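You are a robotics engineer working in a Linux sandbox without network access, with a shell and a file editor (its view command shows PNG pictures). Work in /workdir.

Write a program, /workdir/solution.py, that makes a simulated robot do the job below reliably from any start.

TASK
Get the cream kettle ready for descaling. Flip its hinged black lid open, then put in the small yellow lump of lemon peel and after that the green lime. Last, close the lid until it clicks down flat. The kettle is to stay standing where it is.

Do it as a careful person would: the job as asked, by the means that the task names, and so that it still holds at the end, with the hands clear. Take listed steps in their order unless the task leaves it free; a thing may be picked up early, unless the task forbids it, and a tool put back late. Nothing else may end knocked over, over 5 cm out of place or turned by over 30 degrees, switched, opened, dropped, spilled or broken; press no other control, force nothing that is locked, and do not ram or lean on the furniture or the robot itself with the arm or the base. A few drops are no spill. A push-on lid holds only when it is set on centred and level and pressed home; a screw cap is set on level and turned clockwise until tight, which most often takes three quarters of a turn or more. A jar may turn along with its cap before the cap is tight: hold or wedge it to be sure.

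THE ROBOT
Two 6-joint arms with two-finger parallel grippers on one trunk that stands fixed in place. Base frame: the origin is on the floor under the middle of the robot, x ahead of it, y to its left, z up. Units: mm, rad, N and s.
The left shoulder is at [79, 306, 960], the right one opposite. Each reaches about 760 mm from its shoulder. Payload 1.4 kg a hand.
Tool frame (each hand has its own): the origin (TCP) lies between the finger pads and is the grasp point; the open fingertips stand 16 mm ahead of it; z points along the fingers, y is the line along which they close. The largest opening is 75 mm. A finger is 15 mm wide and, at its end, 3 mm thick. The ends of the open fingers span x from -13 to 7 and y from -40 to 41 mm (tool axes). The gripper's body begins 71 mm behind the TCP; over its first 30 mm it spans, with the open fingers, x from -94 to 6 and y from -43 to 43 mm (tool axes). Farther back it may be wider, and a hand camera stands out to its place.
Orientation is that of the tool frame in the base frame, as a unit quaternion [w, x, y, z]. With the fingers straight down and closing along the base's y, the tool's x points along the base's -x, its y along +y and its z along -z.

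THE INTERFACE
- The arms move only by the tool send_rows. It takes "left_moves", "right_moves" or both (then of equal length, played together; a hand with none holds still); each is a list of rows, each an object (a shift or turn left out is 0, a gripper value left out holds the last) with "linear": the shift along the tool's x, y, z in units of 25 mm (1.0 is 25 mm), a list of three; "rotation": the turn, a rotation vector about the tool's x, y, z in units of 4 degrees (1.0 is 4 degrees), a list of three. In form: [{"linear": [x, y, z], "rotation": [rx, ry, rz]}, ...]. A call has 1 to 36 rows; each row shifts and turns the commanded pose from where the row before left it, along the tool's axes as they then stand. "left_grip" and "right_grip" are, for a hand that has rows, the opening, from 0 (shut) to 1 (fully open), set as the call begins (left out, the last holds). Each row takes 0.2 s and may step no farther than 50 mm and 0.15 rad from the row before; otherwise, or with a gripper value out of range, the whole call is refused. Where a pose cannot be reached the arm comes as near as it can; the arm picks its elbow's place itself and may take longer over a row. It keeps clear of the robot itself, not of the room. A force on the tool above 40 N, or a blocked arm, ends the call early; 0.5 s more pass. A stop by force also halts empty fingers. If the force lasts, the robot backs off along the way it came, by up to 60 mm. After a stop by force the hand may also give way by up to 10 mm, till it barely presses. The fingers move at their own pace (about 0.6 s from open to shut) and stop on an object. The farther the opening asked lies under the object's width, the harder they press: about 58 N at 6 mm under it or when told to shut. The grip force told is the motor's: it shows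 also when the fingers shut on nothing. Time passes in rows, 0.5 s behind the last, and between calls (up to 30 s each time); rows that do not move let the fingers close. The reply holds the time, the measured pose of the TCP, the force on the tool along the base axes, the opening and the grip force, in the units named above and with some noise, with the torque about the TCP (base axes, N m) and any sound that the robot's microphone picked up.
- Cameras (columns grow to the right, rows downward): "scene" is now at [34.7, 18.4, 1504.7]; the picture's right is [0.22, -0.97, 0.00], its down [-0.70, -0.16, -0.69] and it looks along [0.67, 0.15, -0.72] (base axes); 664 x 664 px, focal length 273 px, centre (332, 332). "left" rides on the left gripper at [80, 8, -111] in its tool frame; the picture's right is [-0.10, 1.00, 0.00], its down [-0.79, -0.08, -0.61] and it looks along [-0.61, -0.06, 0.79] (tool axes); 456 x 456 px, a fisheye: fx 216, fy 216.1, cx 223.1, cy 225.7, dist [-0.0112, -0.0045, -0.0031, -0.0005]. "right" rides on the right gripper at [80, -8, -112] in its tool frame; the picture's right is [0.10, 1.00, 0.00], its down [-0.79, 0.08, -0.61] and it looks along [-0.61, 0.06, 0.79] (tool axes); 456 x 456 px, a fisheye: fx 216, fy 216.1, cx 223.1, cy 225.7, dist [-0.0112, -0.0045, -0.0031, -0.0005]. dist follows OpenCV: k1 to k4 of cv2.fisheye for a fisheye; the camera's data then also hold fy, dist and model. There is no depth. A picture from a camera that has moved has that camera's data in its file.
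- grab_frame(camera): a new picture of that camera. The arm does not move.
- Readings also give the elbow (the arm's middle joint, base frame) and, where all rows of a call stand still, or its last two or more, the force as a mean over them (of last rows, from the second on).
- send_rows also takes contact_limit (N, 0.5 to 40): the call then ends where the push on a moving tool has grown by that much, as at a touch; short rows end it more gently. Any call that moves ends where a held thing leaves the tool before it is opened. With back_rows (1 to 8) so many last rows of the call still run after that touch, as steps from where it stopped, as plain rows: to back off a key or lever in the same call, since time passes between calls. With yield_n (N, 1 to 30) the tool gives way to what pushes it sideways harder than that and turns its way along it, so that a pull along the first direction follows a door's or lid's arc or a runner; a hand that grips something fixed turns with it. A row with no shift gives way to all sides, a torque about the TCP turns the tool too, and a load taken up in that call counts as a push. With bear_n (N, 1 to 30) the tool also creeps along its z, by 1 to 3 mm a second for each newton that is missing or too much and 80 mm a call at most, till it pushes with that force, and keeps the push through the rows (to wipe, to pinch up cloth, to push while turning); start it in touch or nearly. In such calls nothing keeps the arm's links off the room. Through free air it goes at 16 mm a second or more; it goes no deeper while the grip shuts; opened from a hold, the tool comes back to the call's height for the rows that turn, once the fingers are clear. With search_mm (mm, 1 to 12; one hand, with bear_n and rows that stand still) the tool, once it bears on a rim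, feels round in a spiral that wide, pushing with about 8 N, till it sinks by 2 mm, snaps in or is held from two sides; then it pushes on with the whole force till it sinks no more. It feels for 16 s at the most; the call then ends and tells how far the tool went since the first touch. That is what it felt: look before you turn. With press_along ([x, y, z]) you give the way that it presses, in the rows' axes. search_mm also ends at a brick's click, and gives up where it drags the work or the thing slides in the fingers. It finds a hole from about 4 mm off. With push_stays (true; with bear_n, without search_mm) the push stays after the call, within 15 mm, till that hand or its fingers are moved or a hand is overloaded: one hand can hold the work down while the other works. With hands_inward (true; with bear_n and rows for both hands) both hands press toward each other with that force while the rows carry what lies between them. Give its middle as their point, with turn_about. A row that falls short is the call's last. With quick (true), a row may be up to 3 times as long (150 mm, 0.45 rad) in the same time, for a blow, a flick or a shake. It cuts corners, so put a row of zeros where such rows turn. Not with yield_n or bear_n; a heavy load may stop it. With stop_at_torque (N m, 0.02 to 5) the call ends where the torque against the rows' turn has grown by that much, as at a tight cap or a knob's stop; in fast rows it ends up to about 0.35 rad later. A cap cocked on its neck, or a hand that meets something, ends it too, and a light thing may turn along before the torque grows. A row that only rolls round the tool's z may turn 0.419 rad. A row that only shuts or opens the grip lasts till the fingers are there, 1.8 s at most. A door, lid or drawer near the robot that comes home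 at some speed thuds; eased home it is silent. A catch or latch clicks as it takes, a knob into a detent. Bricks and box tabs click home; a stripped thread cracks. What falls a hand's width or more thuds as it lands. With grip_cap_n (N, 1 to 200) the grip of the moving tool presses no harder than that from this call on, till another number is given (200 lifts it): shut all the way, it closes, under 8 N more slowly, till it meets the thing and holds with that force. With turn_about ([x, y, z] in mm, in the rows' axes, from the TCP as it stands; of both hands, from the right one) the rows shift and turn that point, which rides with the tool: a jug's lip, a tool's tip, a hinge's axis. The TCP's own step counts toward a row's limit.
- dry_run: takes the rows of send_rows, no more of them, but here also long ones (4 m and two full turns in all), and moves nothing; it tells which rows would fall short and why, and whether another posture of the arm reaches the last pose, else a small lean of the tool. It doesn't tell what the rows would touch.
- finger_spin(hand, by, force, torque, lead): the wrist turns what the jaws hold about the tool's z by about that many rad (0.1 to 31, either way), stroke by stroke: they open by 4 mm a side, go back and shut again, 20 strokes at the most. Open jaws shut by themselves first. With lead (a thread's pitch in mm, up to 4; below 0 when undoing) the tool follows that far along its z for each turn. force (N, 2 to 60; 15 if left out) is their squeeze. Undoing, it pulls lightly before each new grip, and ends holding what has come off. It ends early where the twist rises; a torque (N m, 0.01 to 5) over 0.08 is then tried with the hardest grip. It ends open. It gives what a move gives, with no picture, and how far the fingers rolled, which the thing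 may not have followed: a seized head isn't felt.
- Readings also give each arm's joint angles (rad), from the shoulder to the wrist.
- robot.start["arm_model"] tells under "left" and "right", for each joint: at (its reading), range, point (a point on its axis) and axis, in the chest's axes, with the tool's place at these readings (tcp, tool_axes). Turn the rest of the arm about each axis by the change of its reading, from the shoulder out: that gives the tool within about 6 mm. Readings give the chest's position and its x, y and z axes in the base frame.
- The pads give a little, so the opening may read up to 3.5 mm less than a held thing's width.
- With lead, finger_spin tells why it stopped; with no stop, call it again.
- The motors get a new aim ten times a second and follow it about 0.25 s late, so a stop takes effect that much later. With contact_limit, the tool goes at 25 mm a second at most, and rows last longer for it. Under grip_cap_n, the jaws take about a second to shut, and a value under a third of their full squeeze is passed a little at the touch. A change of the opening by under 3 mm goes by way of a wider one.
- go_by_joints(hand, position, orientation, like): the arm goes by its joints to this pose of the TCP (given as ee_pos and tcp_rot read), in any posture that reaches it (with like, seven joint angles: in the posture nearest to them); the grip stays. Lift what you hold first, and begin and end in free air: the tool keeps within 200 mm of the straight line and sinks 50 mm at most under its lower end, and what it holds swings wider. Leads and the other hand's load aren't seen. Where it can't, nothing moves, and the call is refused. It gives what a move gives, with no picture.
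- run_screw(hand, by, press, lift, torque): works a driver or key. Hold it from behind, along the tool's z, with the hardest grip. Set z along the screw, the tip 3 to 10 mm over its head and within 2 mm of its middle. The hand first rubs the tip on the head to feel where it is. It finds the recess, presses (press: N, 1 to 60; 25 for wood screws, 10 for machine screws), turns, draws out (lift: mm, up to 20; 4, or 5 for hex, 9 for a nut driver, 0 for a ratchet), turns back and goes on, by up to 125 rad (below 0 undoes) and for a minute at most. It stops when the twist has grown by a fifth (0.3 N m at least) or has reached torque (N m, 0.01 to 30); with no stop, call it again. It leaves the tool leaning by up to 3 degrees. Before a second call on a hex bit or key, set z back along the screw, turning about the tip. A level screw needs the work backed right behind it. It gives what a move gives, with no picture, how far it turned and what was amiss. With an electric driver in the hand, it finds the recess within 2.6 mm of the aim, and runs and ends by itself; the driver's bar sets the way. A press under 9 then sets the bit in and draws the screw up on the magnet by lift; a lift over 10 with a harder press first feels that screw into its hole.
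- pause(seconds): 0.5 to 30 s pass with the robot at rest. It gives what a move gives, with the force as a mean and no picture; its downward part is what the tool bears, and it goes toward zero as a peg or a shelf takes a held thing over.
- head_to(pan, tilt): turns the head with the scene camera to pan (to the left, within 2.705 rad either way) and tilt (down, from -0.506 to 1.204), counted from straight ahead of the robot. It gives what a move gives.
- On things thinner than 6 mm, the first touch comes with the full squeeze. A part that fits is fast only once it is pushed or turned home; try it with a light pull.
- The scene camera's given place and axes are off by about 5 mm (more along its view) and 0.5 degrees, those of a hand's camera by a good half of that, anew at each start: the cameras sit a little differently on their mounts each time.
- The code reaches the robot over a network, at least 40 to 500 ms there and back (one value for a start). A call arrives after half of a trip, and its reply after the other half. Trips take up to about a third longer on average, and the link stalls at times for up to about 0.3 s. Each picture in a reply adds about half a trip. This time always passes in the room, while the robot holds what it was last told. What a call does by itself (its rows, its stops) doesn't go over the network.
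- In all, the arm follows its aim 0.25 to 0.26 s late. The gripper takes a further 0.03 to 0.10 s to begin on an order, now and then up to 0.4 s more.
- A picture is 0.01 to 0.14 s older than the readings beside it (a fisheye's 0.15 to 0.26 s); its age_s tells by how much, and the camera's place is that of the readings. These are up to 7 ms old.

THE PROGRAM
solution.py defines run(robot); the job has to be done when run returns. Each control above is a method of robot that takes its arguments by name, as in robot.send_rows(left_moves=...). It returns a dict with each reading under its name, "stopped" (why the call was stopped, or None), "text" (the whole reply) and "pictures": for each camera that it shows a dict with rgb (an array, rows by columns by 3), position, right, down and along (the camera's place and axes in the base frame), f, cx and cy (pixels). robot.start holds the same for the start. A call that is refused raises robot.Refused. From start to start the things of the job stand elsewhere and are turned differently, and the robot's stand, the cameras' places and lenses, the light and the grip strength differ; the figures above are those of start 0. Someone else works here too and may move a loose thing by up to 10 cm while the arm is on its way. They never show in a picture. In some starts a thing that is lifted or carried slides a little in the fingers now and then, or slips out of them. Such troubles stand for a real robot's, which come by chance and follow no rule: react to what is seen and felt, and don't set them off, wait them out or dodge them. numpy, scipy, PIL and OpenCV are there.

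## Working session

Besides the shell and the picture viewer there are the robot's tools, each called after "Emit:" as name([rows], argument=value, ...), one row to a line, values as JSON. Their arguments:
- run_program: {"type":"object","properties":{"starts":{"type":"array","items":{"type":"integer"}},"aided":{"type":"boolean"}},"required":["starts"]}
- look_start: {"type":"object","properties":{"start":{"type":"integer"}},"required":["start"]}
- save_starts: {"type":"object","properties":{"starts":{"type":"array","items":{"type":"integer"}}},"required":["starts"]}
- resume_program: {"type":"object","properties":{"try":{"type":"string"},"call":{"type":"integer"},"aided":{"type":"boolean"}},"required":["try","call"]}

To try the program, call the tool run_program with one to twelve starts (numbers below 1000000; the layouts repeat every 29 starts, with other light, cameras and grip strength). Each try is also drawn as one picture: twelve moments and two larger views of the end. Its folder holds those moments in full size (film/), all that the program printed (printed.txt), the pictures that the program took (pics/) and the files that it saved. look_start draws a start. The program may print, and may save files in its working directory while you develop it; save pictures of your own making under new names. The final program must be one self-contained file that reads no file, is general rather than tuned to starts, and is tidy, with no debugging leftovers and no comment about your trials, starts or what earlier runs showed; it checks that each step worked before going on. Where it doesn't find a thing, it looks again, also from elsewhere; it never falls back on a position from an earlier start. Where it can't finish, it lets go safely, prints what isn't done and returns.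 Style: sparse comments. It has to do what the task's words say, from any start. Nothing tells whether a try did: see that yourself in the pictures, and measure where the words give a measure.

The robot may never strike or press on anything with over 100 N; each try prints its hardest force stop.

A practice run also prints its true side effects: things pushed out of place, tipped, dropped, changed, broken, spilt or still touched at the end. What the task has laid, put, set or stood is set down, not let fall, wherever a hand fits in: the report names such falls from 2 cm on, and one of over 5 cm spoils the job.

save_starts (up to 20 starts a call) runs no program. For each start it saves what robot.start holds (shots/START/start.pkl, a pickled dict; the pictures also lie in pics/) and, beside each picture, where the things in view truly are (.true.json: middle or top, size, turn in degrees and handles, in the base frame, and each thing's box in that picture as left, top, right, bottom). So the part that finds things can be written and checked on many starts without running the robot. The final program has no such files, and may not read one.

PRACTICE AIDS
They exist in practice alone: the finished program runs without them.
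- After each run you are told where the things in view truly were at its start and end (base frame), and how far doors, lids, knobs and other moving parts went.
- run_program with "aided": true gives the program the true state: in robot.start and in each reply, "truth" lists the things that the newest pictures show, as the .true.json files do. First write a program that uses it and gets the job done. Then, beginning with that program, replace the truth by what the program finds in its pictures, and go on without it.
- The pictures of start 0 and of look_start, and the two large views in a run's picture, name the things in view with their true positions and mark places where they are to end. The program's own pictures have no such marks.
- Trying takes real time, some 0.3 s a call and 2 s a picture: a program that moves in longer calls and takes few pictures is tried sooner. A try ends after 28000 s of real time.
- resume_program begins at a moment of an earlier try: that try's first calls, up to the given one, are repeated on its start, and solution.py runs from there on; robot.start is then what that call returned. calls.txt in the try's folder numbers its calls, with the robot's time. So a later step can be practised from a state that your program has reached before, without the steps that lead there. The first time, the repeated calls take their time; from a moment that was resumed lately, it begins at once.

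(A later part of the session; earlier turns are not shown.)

```bash
cd /workdir; cat src/b2_things.py src/c_plan.py
```

```text
# ---------------------------------------------------------------- seeing the small things

PEEL, LIME, CARROT = "lemon peel", "lime", "carrot end"
SIZES = {PEEL: (32.0, 32.0, 22.0), LIME: (59.0, 48.0, 46.0), CARROT: (32.0, 32.0, 22.0)}
# A thing's place is the middle of its outline, this high over the counter.
WAIST = {PEEL: 7.5, LIME: 23.0, CARROT: 7.5}
GREEN_TO_RED = {PEEL: 0.89, LIME: 1.22, CARROT: 0.56}
SPINNER_TOP = COUNTER + 150


class Thing:
    def __init__(self, name, centre, yaw=0.0):
        self.name, self.size, self.centre, self.yaw = name, np.array(SIZES[name]), np.asarray(centre, float), yaw


class Blob:
    """A patch of orange, yellow or lime green, taken for an ellipse."""

    def __init__(self, picture, outline, colour):
        self.eye = picture.position
        rays = picture.rays(outline)
        ahead = unit(rays.mean(0))
        across = unit(np.cross(ahead, UP + [1e-3, 0, 0]))
        plane = np.array([across, np.cross(ahead, across)])
        m = cv2.moments((1000 * rays @ plane.T / (rays @ ahead)[:, None]).astype(np.float32))
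        area = max(m["m00"], 1e-6)
        squares, ways = np.linalg.eigh(np.array([[m["mu20"], m["mu11"]], [m["mu11"], m["mu02"]]]) / area)
        self.minor, self.major = np.arctan(np.maximum(np.sqrt(np.abs(squares)) / 500, 1e-4))
        self.width = np.ptp(np.arcsin(rays @ across)) / 2
        self.ray = unit(ahead + np.array([m["m10"], m["m01"]]) / area / 1000 @ plane)
        lengthwise = np.cross(np.cross(ways[:, 1] @ plane, self.ray), UP)
        self.yaw = np.arctan2(lengthwise[1], lengthwise[0])

        surround = sample(picture.balanced, outline + 3.5 * unit(outline - outline.mean(0)))
        light = (surround.mean(-1) > 0.35 * picture.white) & (surround.min(-1) > 0.6 * surround.max(-1))
        self.on_light = light.mean()
        red, green, blue = colour / (np.median(surround[light], 0) if self.on_light > 0.3 else 1)
        self.green_to_red, self.vividness = green / red, 1 - blue / max(red, green)

    def distance(self, name):
        return 23.5 / np.sin(self.minor) if name == LIME else 15.3 / np.sin(self.width)

    def by_size(self, name):
        return self.eye + self.ray * self.distance(name)

    def on_counter(self, name):
        return self.eye + self.ray * (COUNTER + WAIST[name] - self.eye[2]) / min(self.ray[2], -1e-3)

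    def doubt(self, name, centre):
        """How ill the patch suits that thing at that place. Strong light pales a colour and evens its red and green."""
        paled = np.clip((0.62 - self.vividness) / 0.3, 0, 1)
        expected = GREEN_TO_RED[name] + paled * (1.05 - GREEN_TO_RED[name]) * (0.4 if name == CARROT else 0.8)
        scale = np.log(norm(centre - self.eye) / self.distance(name))
        return ((np.log(self.green_to_red / expected) / (0.07 + 0.05 * paled)) ** 2 + (scale / (0.13 if scale > 0 else 0.22)) ** 2
                + (max(self.major / self.minor - 1.35, 0) / 0.5) ** 2 + 2 * paled + (max(0.25 - self.vividness, 0) / 0.02) ** 2)


def find_blobs(picture):
    smooth = cv2.GaussianBlur(picture.balanced, (0, 0), 0.6)
    red, green, blue = np.moveaxis(smooth, -1, 0)
    bright = np.maximum(red, green)
    chroma = bright - blue
    warm = (np.minimum(red, green) - blue > 0.1 * bright) & (bright > 0.12 * picture.white)
    blobs = []
    for level, orange in itertools.product((0.5, 0.38, 0.25), (False, True)):
        core = (warm & (chroma > level * bright) & ((green < 0.72 * red) == orange)).astype(np.uint8)
        core = cv2.morphologyEx(cv2.morphologyEx(core, cv2.MORPH_OPEN, np.ones((2, 2)), anchor=(0, 0)), cv2.MORPH_CLOSE, np.ones((3, 3)))
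        _, labels, stats, _ = cv2.connectedComponentsWithStats(core)
        for label in np.flatnonzero((stats[1:, 4] >= 14) & (stats[1:, 2:4].max(1) < 150)) + 1:
            x, y, w, h, _ = stats[label]
            corner = np.maximum([x - 6, y - 6], 0)
            window = np.s_[corner[1]:y + h + 6, corner[0]:x + w + 6]
            patch = labels[window] == label
            near = cv2.dilate(patch.astype(np.uint8), np.ones((7, 7)))
            ground = np.clip(np.median(chroma[window][near == 0]) if (near == 0).any() else 0, 4, 40)
            # The edge lies where the colour has fallen by half; it is found to a quarter of a pixel.
            over = (chroma[window] - (cv2.dilate(chroma[window], np.ones((7, 7))) + ground) / 2 - 2) * near - (1.0 - near)
            fine = cv2.resize(over.astype(np.float32), None, fx=4, fy=4, interpolation=cv2.INTER_LINEAR) > 0
            contours, _ = cv2.findContours(fine.astype(np.uint8), cv2.RETR_EXTERNAL, cv2.CHAIN_APPROX_SIMPLE)
            if contours:
                contour = max(contours, key=cv2.contourArea)
                hull = cv2.convexHull(contour)
                if len(hull) >= 6 and cv2.contourArea(contour) > 0.7 * cv2.contourArea(hull) > 150:
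                    blobs.append(Blob(picture, corner + (hull[:, 0] - 1.5) / 4, np.median(smooth[window][patch], 0)))
    return blobs


def find_things(picture):
    """The small things that lie on the counter, by name."""
    best = {}
    for blob in find_blobs(picture):
        doubt, name = min((blob.doubt(name, blob.on_counter(name)) + 8 * max(0.8 - blob.on_light, 0), name) for name in SIZES)
        centre = blob.on_counter(name)
        if blob.on_light > 0.3 and 230 < centre[0] < 950 and abs(centre[1]) < 650 and doubt < best.get(name, [9])[0]:
            best[name] = doubt, Thing(name, centre, blob.yaw)
            best[name][1].doubt = doubt  #DEV
    return {name: thing for name, (_, thing) in best.items()}


def find_posts(picture):
    """The salad spinner, known by its green lid, as a post (x, y, radius, top) to keep clear of."""
    red, green, blue = np.moveaxis(picture.balanced, -1, 0)
    lid = ((green > 1.3 * red) & (green > 1.3 * blue) & (green > 0.2 * picture.white) & (blue > 0.55 * red)).astype(np.uint8)
    contours, _ = cv2.findContours(cv2.morphologyEx(lid, cv2.MORPH_OPEN, np.ones((3, 3))), cv2.RETR_EXTERNAL, cv2.CHAIN_APPROX_SIMPLE)
    posts = []
    for contour in contours:
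        (x, y), radius = cv2.minEnclosingCircle(picture.on_level(contour[:, 0], SPINNER_TOP - 10)[:, :2].astype(np.float32))
        if 105 < radius < 200 and np.hypot(x, y) < 1300:
            posts.append((x, y, radius, SPINNER_TOP + 40))
    return posts
# ---------------------------------------------------------------- the arm's geometry

SIDES = {"left": 1, "right": -1}
UPPER_ARM, FOREARM, FOREARM_BEND, WRIST_LINK = 264.0, np.hypot(245, 60), np.arctan2(60, 245), 74.0
WRIST_TO_TCP = np.array([44.0, 0.0, 166.3])
STRETCH = UPPER_ARM + FOREARM
# Joints: base, shoulder, elbow, wrist pitch, wrist yaw, roll. The yaw stays short of the wrist's singularity.
LOW = np.array([-1.7, -1.2, 0.0, -1.53, -1.40, -2.05])
HIGH = np.array([1.7, 2.05, 2.9, 1.53, 1.40, 2.05])
LEVEL = np.array([[0.0, 0.0, 1.0], [0.0, 1.0, 0.0], [-1.0, 0.0, 0.0]])
FULL_OPENING = 75.0
TIPS = 8


def aim(heading, pitch, roll=0.0):
    """Tool axes for fingers that point along a heading, pitched down, and close level unless rolled."""
    return about(2, heading) @ about(1, pitch) @ LEVEL @ about(2, roll)


def root(side):
    return np.array([60.0, 300.0 * SIDES[side], 960.0])


def forward(side, q):
    """The TCP, the tool's axes, and the points along the arm that its links are modelled round."""
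    base = about(2, q[..., 0])

    def link(length, angle):
        return length * (base[..., 0] * np.sin(angle)[..., None] + UP * np.cos(angle)[..., None])

    pitch = q[..., 1] + q[..., 2] + q[..., 3]
    elbow = root(side) + 20 * base[..., 0] + link(UPPER_ARM, q[..., 1])
    wrist = elbow + link(FOREARM, q[..., 1] + q[..., 2] - FOREARM_BEND)
    hub = wrist + link(WRIST_LINK, pitch)
    axes = base @ about(1, pitch - np.pi / 2) @ about(2, q[..., 4]) @ LEVEL @ about(2, q[..., 5])
    links = [elbow + (wrist - elbow) * t for t in (0, 0.25, 0.5, 0.75, 1)] + [hub + link(65, pitch - np.pi / 2)]
    return hub + apply(axes, WRIST_TO_TCP), axes, np.stack(links, -2)


def inverse(side, p, axes):
    """Joint angles, and the room left to the nearest limit (rad; 100 mm short of full stretch count as 1)."""
    hub = p - apply(axes, WRIST_TO_TCP) - root(side)
    heading = np.arctan2(hub[..., 1], hub[..., 0])
    local = about(2, -heading) @ axes
    yaw = np.arcsin(np.clip(local[..., 1, 2], -1, 1))
    pitch = (np.arctan2(local[..., 0, 2], local[..., 2, 2]) + 1) % (2 * np.pi) - 1
    roll = np.arctan2(local[..., 1, 0], local[..., 1, 1])
    out = norm(hub[..., :2]) - 20 - WRIST_LINK * np.sin(pitch)
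    up = hub[..., 2] - WRIST_LINK * np.cos(pitch)
    span = np.hypot(out, up)
    bend = np.arccos(np.clip((span ** 2 - UPPER_ARM ** 2 - FOREARM ** 2) / (2 * UPPER_ARM * FOREARM), -1, 1))
    shoulder = np.arctan2(out, up) - np.arctan2(FOREARM * np.sin(bend), UPPER_ARM + FOREARM * np.cos(bend))
    elbow = bend + FOREARM_BEND
    q = np.stack([heading, shoulder, elbow, pitch - shoulder - elbow, yaw, roll], -1)
    return q, np.minimum(np.minimum(q - LOW, HIGH - q).min(-1), np.minimum(STRETCH - span, norm(hub[..., :2]) - 70) / 100)


def within_reach(side, p, axes):
    """The same poses, but for those that the arm can't take: they become the nearest in its joints."""
    q, slack = inverse(side, p, axes)
    straightest = FOREARM_BEND + np.arccos(((STRETCH - 2) ** 2 - UPPER_ARM ** 2 - FOREARM ** 2) / (2 * UPPER_ARM * FOREARM))
    q += np.maximum(straightest - q[..., 2:3], 0) * [0, -0.49, 1, -0.51, 0, 0]
    places, turned, _ = forward(side, q.clip(LOW + 0.01, HIGH - 0.01))
    return np.where((slack < 0.01)[:, None], places, p), np.where((slack < 0.01)[:, None, None], turned, axes)


def hand_balls(side, opening):
    """Balls (x, y, z, radius) in the tool frame: the fingertips first, the camera last."""
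    finger = [(4, 1.5, 13, 3), (-5, 1.5, 13, 3), (3.5, 3, 3, 4), (-12, 3, 3, 4), (2, 5, -10, 6), (-22, 5, -10, 6),
              (0, 8, -25, 8.5), (-16, 8, -25, 8.5), (-32, 8, -25, 8.5), (-2, 11, -42, 11), (-26, 11, -42, 11),
              (-50, 11, -42, 11), (1, 19, -56, 10), (-25, 19, -56, 10), (-50, 19, -56, 10), (-72, 19, -56, 10)]
    balls = [(x, s * (opening / 2 + y), z, r) for x, y, z, r in finger for s in (1, -1)]
    balls += [(x, y, -66, 13) for x in (-4, -44, -82) for y in (-33, 0, 33)]
    balls += [(-44, 0, z, 33) for z in (-100, -135, -170)]
    balls += [(x, SIDES[side] * x / 10, -111, 7) for x in (0, 16, 32, 48, 64)] + [(84, SIDES[side] * 8, -113, 14)]
    return np.array(balls, float)


def arm_balls(side, q, opening, load=None):
    """Centres and radii of balls that fill the hand, the forearm and what the hand carries."""
    p, axes, links = forward(side, q)
    hand = hand_balls(side, opening)
    if load is not None:
        hand = np.vstack([hand, load])
    centres = p[..., None, :] + hand[:, :3] @ np.swapaxes(axes, -1, -2)
    return np.concatenate([centres, links], -2), np.concatenate([hand[:, 3], [45, 40, 38, 38, 45, 45]])


# ---------------------------------------------------------------- what is in the way

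def to_segment(points, a, b):
    a, b = np.asarray(a, float), np.asarray(b, float)
    t = np.clip((points - a) @ (b - a) / np.sum((b - a) ** 2), 0, 1)
    return norm(points - a - t[..., None] * (b - a))


def to_solid(sideways, upward):
    return np.hypot(np.maximum(sideways, 0), np.maximum(upward, 0)) + np.minimum(np.maximum(sideways, upward), 0)


def to_kettle(own, lid, knob=True):
    """Distance from points in the kettle's frame; lid is an angle for each set of points, or None for no lid."""
    gaps = [to_solid(norm(own[..., :2]) - wall_at(own[..., 2]), own[..., 2] - RIM), to_segment(own, [-52, 0, 165], [-70, 0, 190]) - 10,
            to_segment(own, *SWITCH) - 20]
    gaps += [to_segment(own, HANDLE[i], HANDLE[j]) - HANDLE_RADIUS - 2 for i, j in ((0, 3), (3, 5), (5, 9), (9, 12))]
    if lid is not None:
        shut = HINGE + (own - HINGE) @ about(1, lid)
        out = norm(shut[..., :2])
        top = 211.5 - 8 * np.minimum(out / 58, 1) ** 2
        gaps.append(to_solid(np.maximum(out - 59, -42 - shut[..., 0]), np.maximum(shut[..., 2] - top, 193.5 - shut[..., 2])))
        if knob:
            gaps.append(norm(shut - KNOB + [0, 0, 2]) - 12)
    return np.minimum.reduce(gaps)


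class Room:
    def __init__(self):
        self.kettle = None
        self.things = {}
        self.posts = []
        self.arms = {}

    def gaps(self, side, q, opening, load=None, lid="as is", knob=True, skip=None, other=True):
        """Free distance round each ball of an arm in the postures q, the counter aside."""
        centres, radii = arm_balls(side, q, opening, load)
        gaps = np.full(centres.shape[:-1], 300.0)
        if self.kettle is not None:
            lid = self.kettle.lid if isinstance(lid, str) else lid
            gaps = np.minimum(gaps, to_kettle(self.kettle.to_own(centres), lid, knob))
        for name, thing in self.things.items():
            if name != skip:
                gaps = np.minimum(gaps, norm(centres - thing.centre) - thing.size[0] / 2)
        for x, y, radius, top in self.posts:
            gaps = np.minimum(gaps, to_solid(norm(centres[..., :2] - [x, y]) - radius, centres[..., 2] - top))
        gaps = np.minimum(gaps, norm(centres[..., :2]) - 110)
        for arm in self.arms.values():
            if other and arm.side != side and not arm.parked:
                gaps = np.minimum(gaps, to_balls(centres, *arm.balls()))
        return gaps - radii, centres[..., 2] - radii - COUNTER

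    def gap(self, *args, **options):
        return np.minimum(*self.gaps(*args, **options))


def to_balls(points, centres, radii):
    squares = np.sum(points ** 2, -1)[..., None] + np.sum(centres ** 2, -1) - 2 * points @ centres.T
    return (np.sqrt(np.maximum(squares, 0)) - radii).min(-1)


def strain(slack, gap):
    """The cost of coming near a joint's limit or an obstacle."""
    return 6 * np.exp(-np.maximum(slack, -0.3) / 0.07) + 8 * np.exp(-np.maximum(gap, -30) / 7)


class Plan:
    def __init__(self, cost=np.inf, **parts):
        self.cost = cost
        self.__dict__.update(parts)


def cheapest(plans):
    return min(list(plans) + [Plan()], key=lambda plan: plan.cost)


def rank(side, p, axes, cost, gap_of, least_slack=0.03, least_gap=2.0, limit=np.inf):
    """Adds the strain to the cost of each sequence of poses; it is infinite where the arm can't go."""
    q, slack = inverse(side, p, axes)
    slack = slack.min(1)
    rough = np.where(slack > least_slack, cost + strain(slack, 300.0), np.inf)
    total = np.full(len(cost), np.inf)
    order = np.argsort(rough)
    for rows in np.array_split(order, len(order) // 250 + 1):
        rows = rows[rough[rows] < min(total.min(), limit)]
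        if len(rows) == 0:
            break
        gap = gap_of(q[rows])
        total[rows] = np.where(gap > least_gap, cost[rows] + strain(slack[rows], gap), np.inf)
    return total


def plan_route(room, side, start, end, opening, load):
    """Postures from start to end that keep clear of everything, or None."""
    rng = np.random.default_rng(0)
    ends = room.gap(side, np.array([start, end]), opening, load).min(-1)
    tucked = np.array([0, -0.45, 1.5, 0.9, 0, 0])
    for count, corners in ((1, 0), (120, 1), (240, 2)):
        share = np.linspace(0, 1, corners + 2)[:, None]
        way = np.tile(start + (end - start) * share, (count, 1, 1))
        if corners:
            inner = way[:, 1:-1]
            inner[..., 1:4] += (tucked[1:4] - inner[..., 1:4]) * rng.uniform(0, 1, (count, corners, 1))
            inner += rng.normal(size=inner.shape) * [0.2, 0.15, 0.25, 0.25, 0.2, 0.2]
            way[:, 1:-1] = inner.clip(LOW + [0, 0, 0.7, 0.1, 0.1, 0.1], HIGH - 0.1)
        steps = np.linspace(0, 1, 40 // (corners + 1), endpoint=False)[:, None]
        q = np.concatenate([way[:, [i]] + (way[:, [i + 1]] - way[:, [i]]) * steps for i in range(corners + 1)]
                           + [way[:, -1:]], 1)
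        p, axes, _ = forward(side, q)
        slack = inverse(side, p, axes)[1]
        gap = np.concatenate([room.gap(side, part, opening, load).min(-1) for part in np.array_split(q, count // 30 + 1)])
        wanted = np.minimum(np.minimum(ends[0] - 4 + 0.15 * norm(p - p[:, :1]), ends[1] - 4 + 0.15 * norm(p - p[:, -1:])), 40)
        lack = (wanted - gap).max(1)
        cost = norm(np.diff(way, axis=1)).sum(1) + 0.15 * np.maximum(lack, 0)
        safe = (lack <= 0) if corners < 2 else gap.min(1) > min(ends.min() - 4, 12)
        safe &= slack.min(1) > min(slack[0, 0], slack[0, -1], 0.05) - 0.02
        if safe.any():
            return way[np.argmin(np.where(safe, cost, np.inf))]
    return None


def plan_escape(room, side, p, axes, opening, load):
    """A short straight move, backward or upward, that takes the hand clear of what it is near."""
    ways = np.array([-70 * axes[:, 2] + 20 * UP, 60 * UP - 30 * axes[:, 2], -60 * axes[:, 2], 40 * UP, -35 * axes[:, 2], 0 * UP])
    places = p + ways[:, None] * np.array([0.25, 0.5, 0.75, 1])[:, None]
    q, slack = inverse(side, places, np.broadcast_to(axes, places.shape + (3,)))
    gap = room.gap(side, q, opening, load).min(-1).clip(None, 30)
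    return places[np.argmax(np.where(slack.min(1) > 0, gap.sum(1) + 3 * gap.min(1), -1e3 - norm(ways))), -1], axes


# ---------------------------------------------------------------- plans for the lid

KNOB_IN_HAND = np.array([1.0, 0.0, 7.0])
KNOB_OPENING = 52.0
BACK_OFF = np.array([-18.0, 0.0, -65.0])
PUSH_TIP = np.array([-4.0, 0.0, 16.0])


def knob_poses(kettle, heading, first, last, end, angles):
    """Hand poses that hold the knob at these lid angles; the hand's pitch to the lid goes from first to last."""
    heading, first, last = (np.asarray(v, float)[..., None] for v in (heading, first, last))
    angles = np.asarray(angles, float)
    axes = kettle.axes @ about(1, angles) @ aim(heading, first + (last - first) * np.clip(angles / end, 0, 1))
    return kettle.to_base(swung(KNOB, angles)) - apply(axes, KNOB_IN_HAND), axes


def plan_knob(room, side, end, headings=np.arange(0, 360, 7.5)):
    """A hold on the knob that turns the lid between shut and the angle end."""
    heading, first, change = grid(np.asarray(headings) * DEG, np.arange(10, 46, 5) * DEG,
                                  np.array([-40, -30, -20, -10, 0, 15, 30, 45, 60, 75]) * DEG)
    heading, first, last = (v[first + change > -1e-6] for v in (heading, first, first + change))
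    angles = np.array([0, 0.3, 0.65, 1.03, 0, 1]) * end
    p, axes = knob_poses(room.kettle, heading, first, last, end, angles)
    p[:, 4:] += apply(axes[:, 4:], BACK_OFF)

    def gap_of(q):
        gap = room.gap(side, q, KNOB_OPENING, lid=angles, knob=False, other=False)
        return gap[..., 22:].min((1, 2))

    cost = rank(side, p, axes, 1.5 * np.abs(last - first) + 2 * (first - 25 * DEG) ** 2, gap_of)
    best = np.argmin(cost)
    return Plan(cost[best], side=side, hold=(heading[best], first[best], last[best], end))


def under_lid(angles, sideways=0.0):
    """The place on the lid's underside that a fingertip pushes or carries, in the kettle's frame."""
    reach = np.interp(angles, [25 * DEG, 45 * DEG], [86, 72])
    return swung(np.stack(np.broadcast_arrays(HINGE[0] - reach, sideways, 194), -1), angles)


def push_poses(kettle, axes, sideways, angles):
    axes = np.repeat((kettle.axes @ axes)[..., None, :, :], len(angles), -3)
    return kettle.to_base(under_lid(np.asarray(angles, float), sideways)) - apply(axes, PUSH_TIP), axes


def plan_two_hands(room, lifter):
    """One hand lifts the lid half by its knob; the other then pushes it up from below."""
    pusher, sign = ("right", -1) if lifter == "left" else ("left", 1)
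    heading, pitch, roll = grid(np.arange(-75, 26, 10) * sign * DEG, np.arange(-5, 26, 5) * DEG, np.arange(-80, 81, 20) * DEG)
    turned = aim(heading, pitch, roll)
    plan = Plan()
    for handover, lift_heading in itertools.product(np.array([42, 36, 30, 27, 24]) * DEG, range(15, 91, 15)):
        lift = plan_knob(room, lifter, handover, [sign * lift_heading])
        lift.cost += 4 * (42 * DEG - handover)
        if lift.cost >= min(plan.cost, 9):
            continue
        p, axes = knob_poses(room.kettle, *lift.hold, [handover] * 2)
        p[1] += axes[1] @ BACK_OFF
        centres, radii = arm_balls(lifter, inverse(lifter, p, axes)[0], KNOB_OPENING)
        centres, radii = centres.reshape(-1, 3), np.tile(radii, 2)
        entry = max(handover - 14 * DEG, 0.58 * handover)
        angles = np.array([entry, entry, handover - 3 * DEG, 62 * DEG, 86 * DEG])
        p, axes = push_poses(room.kettle, turned, sign * 12, angles)
        p[:, 0] -= 75 * axes[:, 0, :, 2]

        def gap_of(q):
            free = room.gap(pusher, q, 0, lid=None, other=False).min((1, 2))
            lid = room.gap(pusher, q, 0, lid=np.maximum(angles, handover), other=False)
            balls, sizes = arm_balls(pusher, q[:, :3], 0)
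            apart = (to_balls(balls, centres, radii) - sizes)[..., 12:].min((1, 2))
            return np.minimum.reduce([free + 3, lid[:, :2].min((1, 2)) + 3, lid[..., 18:].min((1, 2)) + 8, apart - 12])

        cost = rank(pusher, p, axes, lift.cost + 0.3 * np.abs(roll) + 0.3 * np.abs(heading), gap_of, limit=plan.cost)
        best = np.argmin(cost)
        plan = cheapest([plan, Plan(cost[best], lift=lift, side=pusher, axes=turned[best], sideways=sign * 12, entry=entry)])
    return plan


def hook_poses(kettle, heading, pitch):
    """The open fingers go round the standing lid's side edge; the far one tips it, the near one lets it down."""
    heading, pitch = np.broadcast_arrays(heading, pitch)
    axes = aim(heading, pitch)
    ahead, sign = axes[..., 2], np.sign(heading)[..., None]
    inward = axes[..., 1] * sign
    edge = swung([0, 0, 202], kettle.lid) - sign * [0, 58, 0]
    depth = np.minimum(FULL_OPENING * np.tan(np.abs(heading)) - 24 / np.cos(heading), 42)[..., None]
    round_edge = edge + inward * (FULL_OPENING / 2 - 10) + ahead * (depth - 16)
    near_tip = inward * FULL_OPENING / 2 + ahead * 16 - 7 * axes[..., 0]
    far_finger_clear = (-sign * 67 + inward * FULL_OPENING / 2 - ahead * 16) * [0, 1, 0]
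    way = [round_edge - 85 * ahead, round_edge, round_edge - [36, 0, 0]]
    way += [(under_lid(a * DEG) - near_tip) * [1, 0, 1] + far_finger_clear for a in (47, 34, 21)]
    way += [way[-1] - [22, 0, 0] - 45 * ahead * [1, 1, 0]]
    return kettle.to_base(np.stack(way, -2)), np.repeat((kettle.axes @ axes)[..., None, :, :], len(way), -3)


def plan_hook(room, side):
    heading, pitch = grid(np.array([-60, -55, -50, -45, -40, 40, 45, 50, 55, 60]) * DEG, np.array([3, 8, 13]) * DEG)
    p, axes = hook_poses(room.kettle, heading, pitch)

    def gap_of(q):
        return room.gap(side, q, FULL_OPENING, lid=None, other=False).min((1, 2))

    cost = rank(side, p, axes, 2 * np.abs(np.abs(heading) - 50 * DEG), gap_of)
    best = np.argmin(cost)
    return Plan(cost[best], side=side, hook=(heading[best], pitch[best]))


def plan_press(room, side):
    """Shut fingers that come down on the knob."""
    heading, pitch = grid(np.arange(-80, 81, 10) * DEG, np.arange(10, 46, 5) * DEG)
    axes = np.repeat(aim(heading, pitch)[:, None], 2, 1)
    p = room.kettle.to_base(KNOB + [[0, 0, 45], [0, 0, 4]]) - apply(axes, [7, 0, 13])

    def gap_of(q):
        return room.gap(side, q, 10, lid=0.0, knob=False, other=False)[..., 22:].min((1, 2))

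    cost = rank(side, p, axes, (pitch - 25 * DEG) ** 2, gap_of)
    best = np.argmin(cost)
    return Plan(cost[best], side=side, p=p[best], axes=axes[best, 0])


# ---------------------------------------------------------------- plans for the fruit

# Where between the pads a fruit is best held (tool frame). The peel is a dome and is safe only by its foot.
HOLDS = {PEEL: np.array([[3.5, 0, 11.5]]), LIME: np.array([[-1.0, 0, 3], [0, 0, 9]])}


def grasp_point(thing, axes, held, opening):
    """The TCP that has the fruit between the pads, raised as far as the fingertips must clear the counter."""
    p = thing.centre - apply(axes, held)
    corners = np.array([(x, way * (opening / 2 + 2), 15.5) for x in (7.5, -7.5) for way in (1, -1)])
    lowest = (axes[..., 2, :] @ corners.T).min(-1) + p[..., 2]
    return p + UP * np.maximum(COUNTER + 1.2 - lowest, 0)[..., None]


def hover_over(p, axes):
    return p - 60 * axes[..., 2] + 12 * UP


def plan_pick(room, side, name):
    thing = room.things[name]
    toward = np.arctan2(*(thing.centre - root(side))[1::-1])
    plans = []
    for tight, held in itertools.product((False, True), HOLDS[name]):
        opening = min(thing.size[0] + (9 if tight else 20), FULL_OPENING)
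        heading, pitch, roll = grid(toward + np.array([-75, -60, -45, -30, -20, -10, 0, 10, 20, 30, 45, 60, 75]) * DEG,
                                    np.array([21, 24, 27, 30, 33, 36, 39, 42, 46, 50, 56, 62, 70, 80]) * DEG,
                                    np.array([-60, -45, -35, -25, -15, -8, 0, 8, 15, 25, 35, 45, 60]) * DEG)
        axes = aim(heading, pitch, roll)
        p = grasp_point(thing, axes, held, opening)
        raised = (p + axes @ held - thing.centre)[:, 2]
        closing = axes[:, :, 1]
        lengthwise = (closing[:, :2] @ [np.cos(thing.yaw), np.sin(thing.yaw)]) ** 2 * (name == LIME)
        cost = ((20 if name == PEEL else 6) * closing[:, 2] ** 2 + 0.5 * lengthwise + 0.8 * (pitch - 62 * DEG) ** 2
                + 0.2 * (heading - toward) ** 2 + 0.06 * raised ** 2 + 0.6 * tight + 0.5 * (held[2] > HOLDS[name][0, 2]))
        cost[raised > 6] = np.inf

        def gap_of(q):
            free, above = room.gaps(side, q, opening, skip=name, other=False)
            return np.minimum(free.min((1, 2)), above[..., 22:].min((1, 2)) + 2)

        way = np.stack([p, (p + hover_over(p, axes)) / 2, hover_over(p, axes)], 1)
        cost = rank(side, way, np.repeat(axes[:, None], 3, 1), cost, gap_of, least_slack=0.04)
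        best = np.argmin(cost)
        plans.append(Plan(cost[best], side=side, axes=axes[best], held=held, opening=opening))
    return cheapest(plans)


def drop_poses(kettle, place, axes, held):
    """The way in: beside the mouth, over it and down to the place (kettle frame) where the fruit is let go."""
    end = kettle.to_base(place) - apply(axes, held)
    over = end + UP * np.maximum(RIM + 50 - place[..., 2:], 0)
    back = unit(axes[..., 2] * [1, 1, 0])
    way = np.stack([over - 100 * back + 10 * UP, over - 50 * back + 5 * UP, over, end], -2)
    return way, np.repeat(axes[..., None, :, :], 4, -3)


def plan_drop(room, side, load, width):
    """How to hold the fruit (load: its place in the hand and its radius) as low over the mouth as the hand gets."""
    toward = np.arctan2(*(room.kettle.foot - root(side))[1::-1])
    heading, pitch, roll, spot = grid(toward + np.arange(-78, 79, 6) * DEG, np.array([-10, 0, 8, 16, 24, 32, 40, 48]) * DEG,
                                      np.array([-60, -45, -30, -15, 0, 15, 30, 45, 60]) * DEG, range(5))
    spots = np.array([[-4, 0], [-12, 0], [-20, 0], [-14, 14], [-14, -14]], float)[spot.astype(int)]
    axes = aim(heading, pitch, roll)
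    opening = min(width + 11, FULL_OPENING)

    def gap_of(q):
        gap = room.gap(side, q, opening, other=False).min((1, 2))
        return np.minimum(gap, room.gap(side, q[:, :3], 0, load=load, other=False)[..., -7].min(1))

    plan = Plan()
    for height in (14, 24, 36, 50, 70, 90, 110, 122, 135):
        place = np.column_stack([spots, np.full(len(spots), RIM + height)])
        cost = height / 45 + 2.5 * roll ** 2 + norm(spots) ** 2 * (1 + height / 50) * load[3] / 27000
        cost = rank(side, *drop_poses(room.kettle, place, axes, load[:3]), cost, gap_of, limit=plan.cost)
        best = np.argmin(cost)
        plan = cheapest([plan, Plan(cost[best], side=side, place=place[best], axes=axes[best], opening=opening)])
    return plan


def plan_views(room, side):
    """Poses from which a hand's camera sees the counter beside and behind the kettle."""
    views = []
    for ahead, aside, heading in ((-60, 230, -15), (60, 210, -40)):
        x, y, z, pitch = grid([0, -40, -80, -120], [0, 50, 100], [110, 150, 190], np.array([35, 45, 55]) * DEG)
        p = room.kettle.foot + np.stack([ahead + x, (aside + y) * SIDES[side], z], -1)
        axes = aim(heading * DEG * SIDES[side], pitch)
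        cost = rank(side, p[:, None], axes[:, None], (y - x - z) / 100 - pitch,
                    lambda q: room.gap(side, q, FULL_OPENING, other=False).min((1, 2)) - 25)
        if cost.min() < np.inf:
            views.append((p[np.argmin(cost)], axes[np.argmin(cost)]))
    return views
```

```bash
cd /workdir; cat src/d_arm.py
```

```text
# ---------------------------------------------------------------- moving an arm

PARKED = np.array([0.7, -0.1, 1.6, 1.1, 0.0, 0.0])
# Friction keeps each moving joint about this far behind its aim.
TRAIL = np.array([2.0, 5.5, 5.5, 7.5, 4.5, 5.5]) / 1000
REST = {"linear": [0.0, 0.0, 0.0]}


def moved(p, axes, change):
    return p + change[:3], turn(change[3:]) @ axes


def in_steps(pose, way, step):
    for p, axes in way:
        change = np.concatenate([p - pose[0], turn_of(axes @ pose[1].T)])
        count = int(max(norm(change[:3]) / step, norm(change[3:]) / 0.145)) + 1
        yield from (moved(*pose, change * k / count) for k in range(1, count + 1))
        pose = p, axes


class Arm:
    """Takes true poses, and allows for the error of its readings and for its lag behind the command."""

    def __init__(self, robot, side, room):
        self.robot, self.side, self.room = robot, side, room
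        self.error, self.lead, self.lag = np.zeros(6), np.zeros(6), np.zeros(6)
        self.load, self.parked, self.heard = None, False, ""
        self.read(robot.start)
        self.command, self.goal = self.reading, self.joints
        self.matches, self.mount = [], np.zeros(3)
        if side in robot.start["pictures"]:
            self.find_mount(Picture(robot.start["pictures"][side]))

    def read(self, reply):
        w, x, y, z = reply[f"{self.side}_tcp_rot"]
        self.reading = np.array(reply[f"{self.side}_ee_pos"], float), Rotation.from_quat([x, y, z, w]).as_matrix()
        self.joints = inverse(self.side, *self.reading)[0]
        self.width = reply[f"{self.side}_grip_width"]
        self.heard += str(reply.get("heard") or "")

    @property
    def pose(self):
        return moved(*self.reading, self.error)

    def balls(self):
        centres, radii = arm_balls(self.side, self.joints, self.width, self.load)
        return self.pose[0] + (centres - self.reading[0]) @ turn(self.error[3:]).T, radii

    def find_mount(self, picture):
        """Learns from the first few pictures of the open fingers how far the camera sits off its given place."""
        if self.load is None and self.width > 45 and len(self.matches) < 4:
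            self.matches.append(match_fingers(picture, *self.reading, self.width))
            scores = np.mean(self.matches, 0)
            weights = np.exp((scores - scores.max()) / 0.025)
            self.mount = weights @ MOUNT_SHIFTS / weights.sum()
            dbg("mount", self.side, self.mount, scores.max())  #DEV

    def look(self):
        picture = Picture(self.robot.grab_frame(camera=self.side)["pictures"][self.side])
        self.find_mount(picture)
        picture.position += self.reading[1] @ self.mount
        picture.hide(*arm_balls(self.side, self.joints, self.width, self.load))
        for other in self.room.arms.values():
            if other is not self:
                centres, radii = other.balls()
                picture.hide(self.reading[0] + (centres - self.pose[0]) @ turn(self.error[3:]), radii + 3)
        return picture

    def play(self, way, rests=1, **options):
        """Commands these poses one after the other, a row each where they are near enough."""
        way = list(way)
        while True:
            way, rows = list(in_steps(self.command, way, 49)), []
            while way and len(rows) < 36 - rests:
                (p, axes), self.command = self.command, way.pop(0)
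                rows.append({"linear": (axes.T @ (self.command[0] - p) / 25).tolist(),
                             "rotation": (turn_of(axes.T @ self.command[1]) / (4 * DEG)).tolist()})
            reply = self.robot.send_rows(**{f"{self.side}_moves": rows + [REST] * (0 if way else rests)}, **options)
            self.read(reply)
            dbg_joints(self, reply)  #DEV
            if reply["stopped"] or any("out of reach" in key for key in reply):
                self.command, self.lead, self.lag = self.reading, np.zeros(6), np.zeros(6)
            if reply["stopped"]:
                raise Stopped(f"the {self.side} arm was stopped: {reply['stopped']}")
            if not way:
                return

    def grip(self, opening, force=25.0):
        self.play([], rests=2, grip_cap_n=force, **{f"{self.side}_grip": opening / FULL_OPENING})

    def drive(self, postures, **options):
        """Goes through postures, each joint's aim leading it the way that it moves."""
        aims = []
        for before, posture in zip([self.joints, *postures], postures):
            self.lead = np.clip(self.lead + 3 * (posture - before), -TRAIL, TRAIL)
            aims.append(posture + self.lead + self.lag)
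        self.goal, self.parked = postures[-1], False
        self.play(zip(*within_reach(self.side, *forward(self.side, np.array(aims))[:2])), **options)

    def follow(self, p, axes, step=15.0, **options):
        """Goes through one or more poses in straight lines. At a joint's limit it gives up on correcting the turn."""
        p = np.reshape(p, (-1, 3))
        axes = np.broadcast_to(axes, (len(p), 3, 3))
        for share in (1, 0.7, 0.35, 0):
            places, turned = moved(p, axes, -self.error * [1, 1, 1, share, share, share])
            if inverse(self.side, places, turned)[1].min() > 0.02:
                break
        places, turned = map(np.array, zip(*in_steps(self.reading, zip(places, turned), step)))
        self.drive(inverse(self.side, *within_reach(self.side, places, turned))[0], **options)

    def settle(self, p, axes, within=1.5, tries=3, step=15.0):
        self.follow(p, axes, step)
        for _ in range(tries):
            dbg("settle", p - self.pose[0])  #DEV
            if norm(p - self.pose[0]) < within:
                break
            self.lag = np.clip(self.lag + self.goal - self.joints, -0.03, 0.03)
            self.follow(p, axes, step)

    def travel(self, p, axes, opening=None):
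        """Goes a long way, round whatever is in the room."""
        options = {} if opening is None else {f"{self.side}_grip": opening / FULL_OPENING}
        start, end = inverse(self.side, *self.pose)[0], inverse(self.side, p, axes)[0]
        corners = plan_route(self.room, self.side, start, end, max(self.width, opening or 0), self.load)
        if corners is None:
            raise Trouble(f"there is no clear way for the {self.side} arm")
        q = np.concatenate([np.linspace(a, b, 60, endpoint=False) for a, b in zip(corners, corners[1:])] + [[end]])
        places, turned, _ = forward(self.side, q)
        swings = Rotation.from_matrix(np.swapaxes(turned[:-1], 1, 2) @ turned[1:]).magnitude()
        rows = np.concatenate([[0], np.cumsum(np.maximum(norm(np.diff(places, axis=0)) / 36, swings / 0.12))])
        share = np.linspace(0, 1, int(1.3 * rows[-1]) + 3)[1:, None]
        eased = (share - 0.3 * np.sin(2 * np.pi * share) / (2 * np.pi)) * rows[-1]
        q = np.hstack([np.interp(eased, rows, joint) for joint in q.T]) + (self.joints - start) * (1 - share) ** 2
        self.error, self.lag = np.zeros(6), np.zeros(6)
        self.drive(q, **options)
        if norm(self.pose[0] - p) > 45:
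            raise Trouble(f"the {self.side} hand didn't get there")

    def park(self):
        if not self.parked:
            self.travel(*forward(self.side, PARKED * [SIDES[self.side], 1, 1, 1, 1, 1])[:2])
            self.parked = True
```

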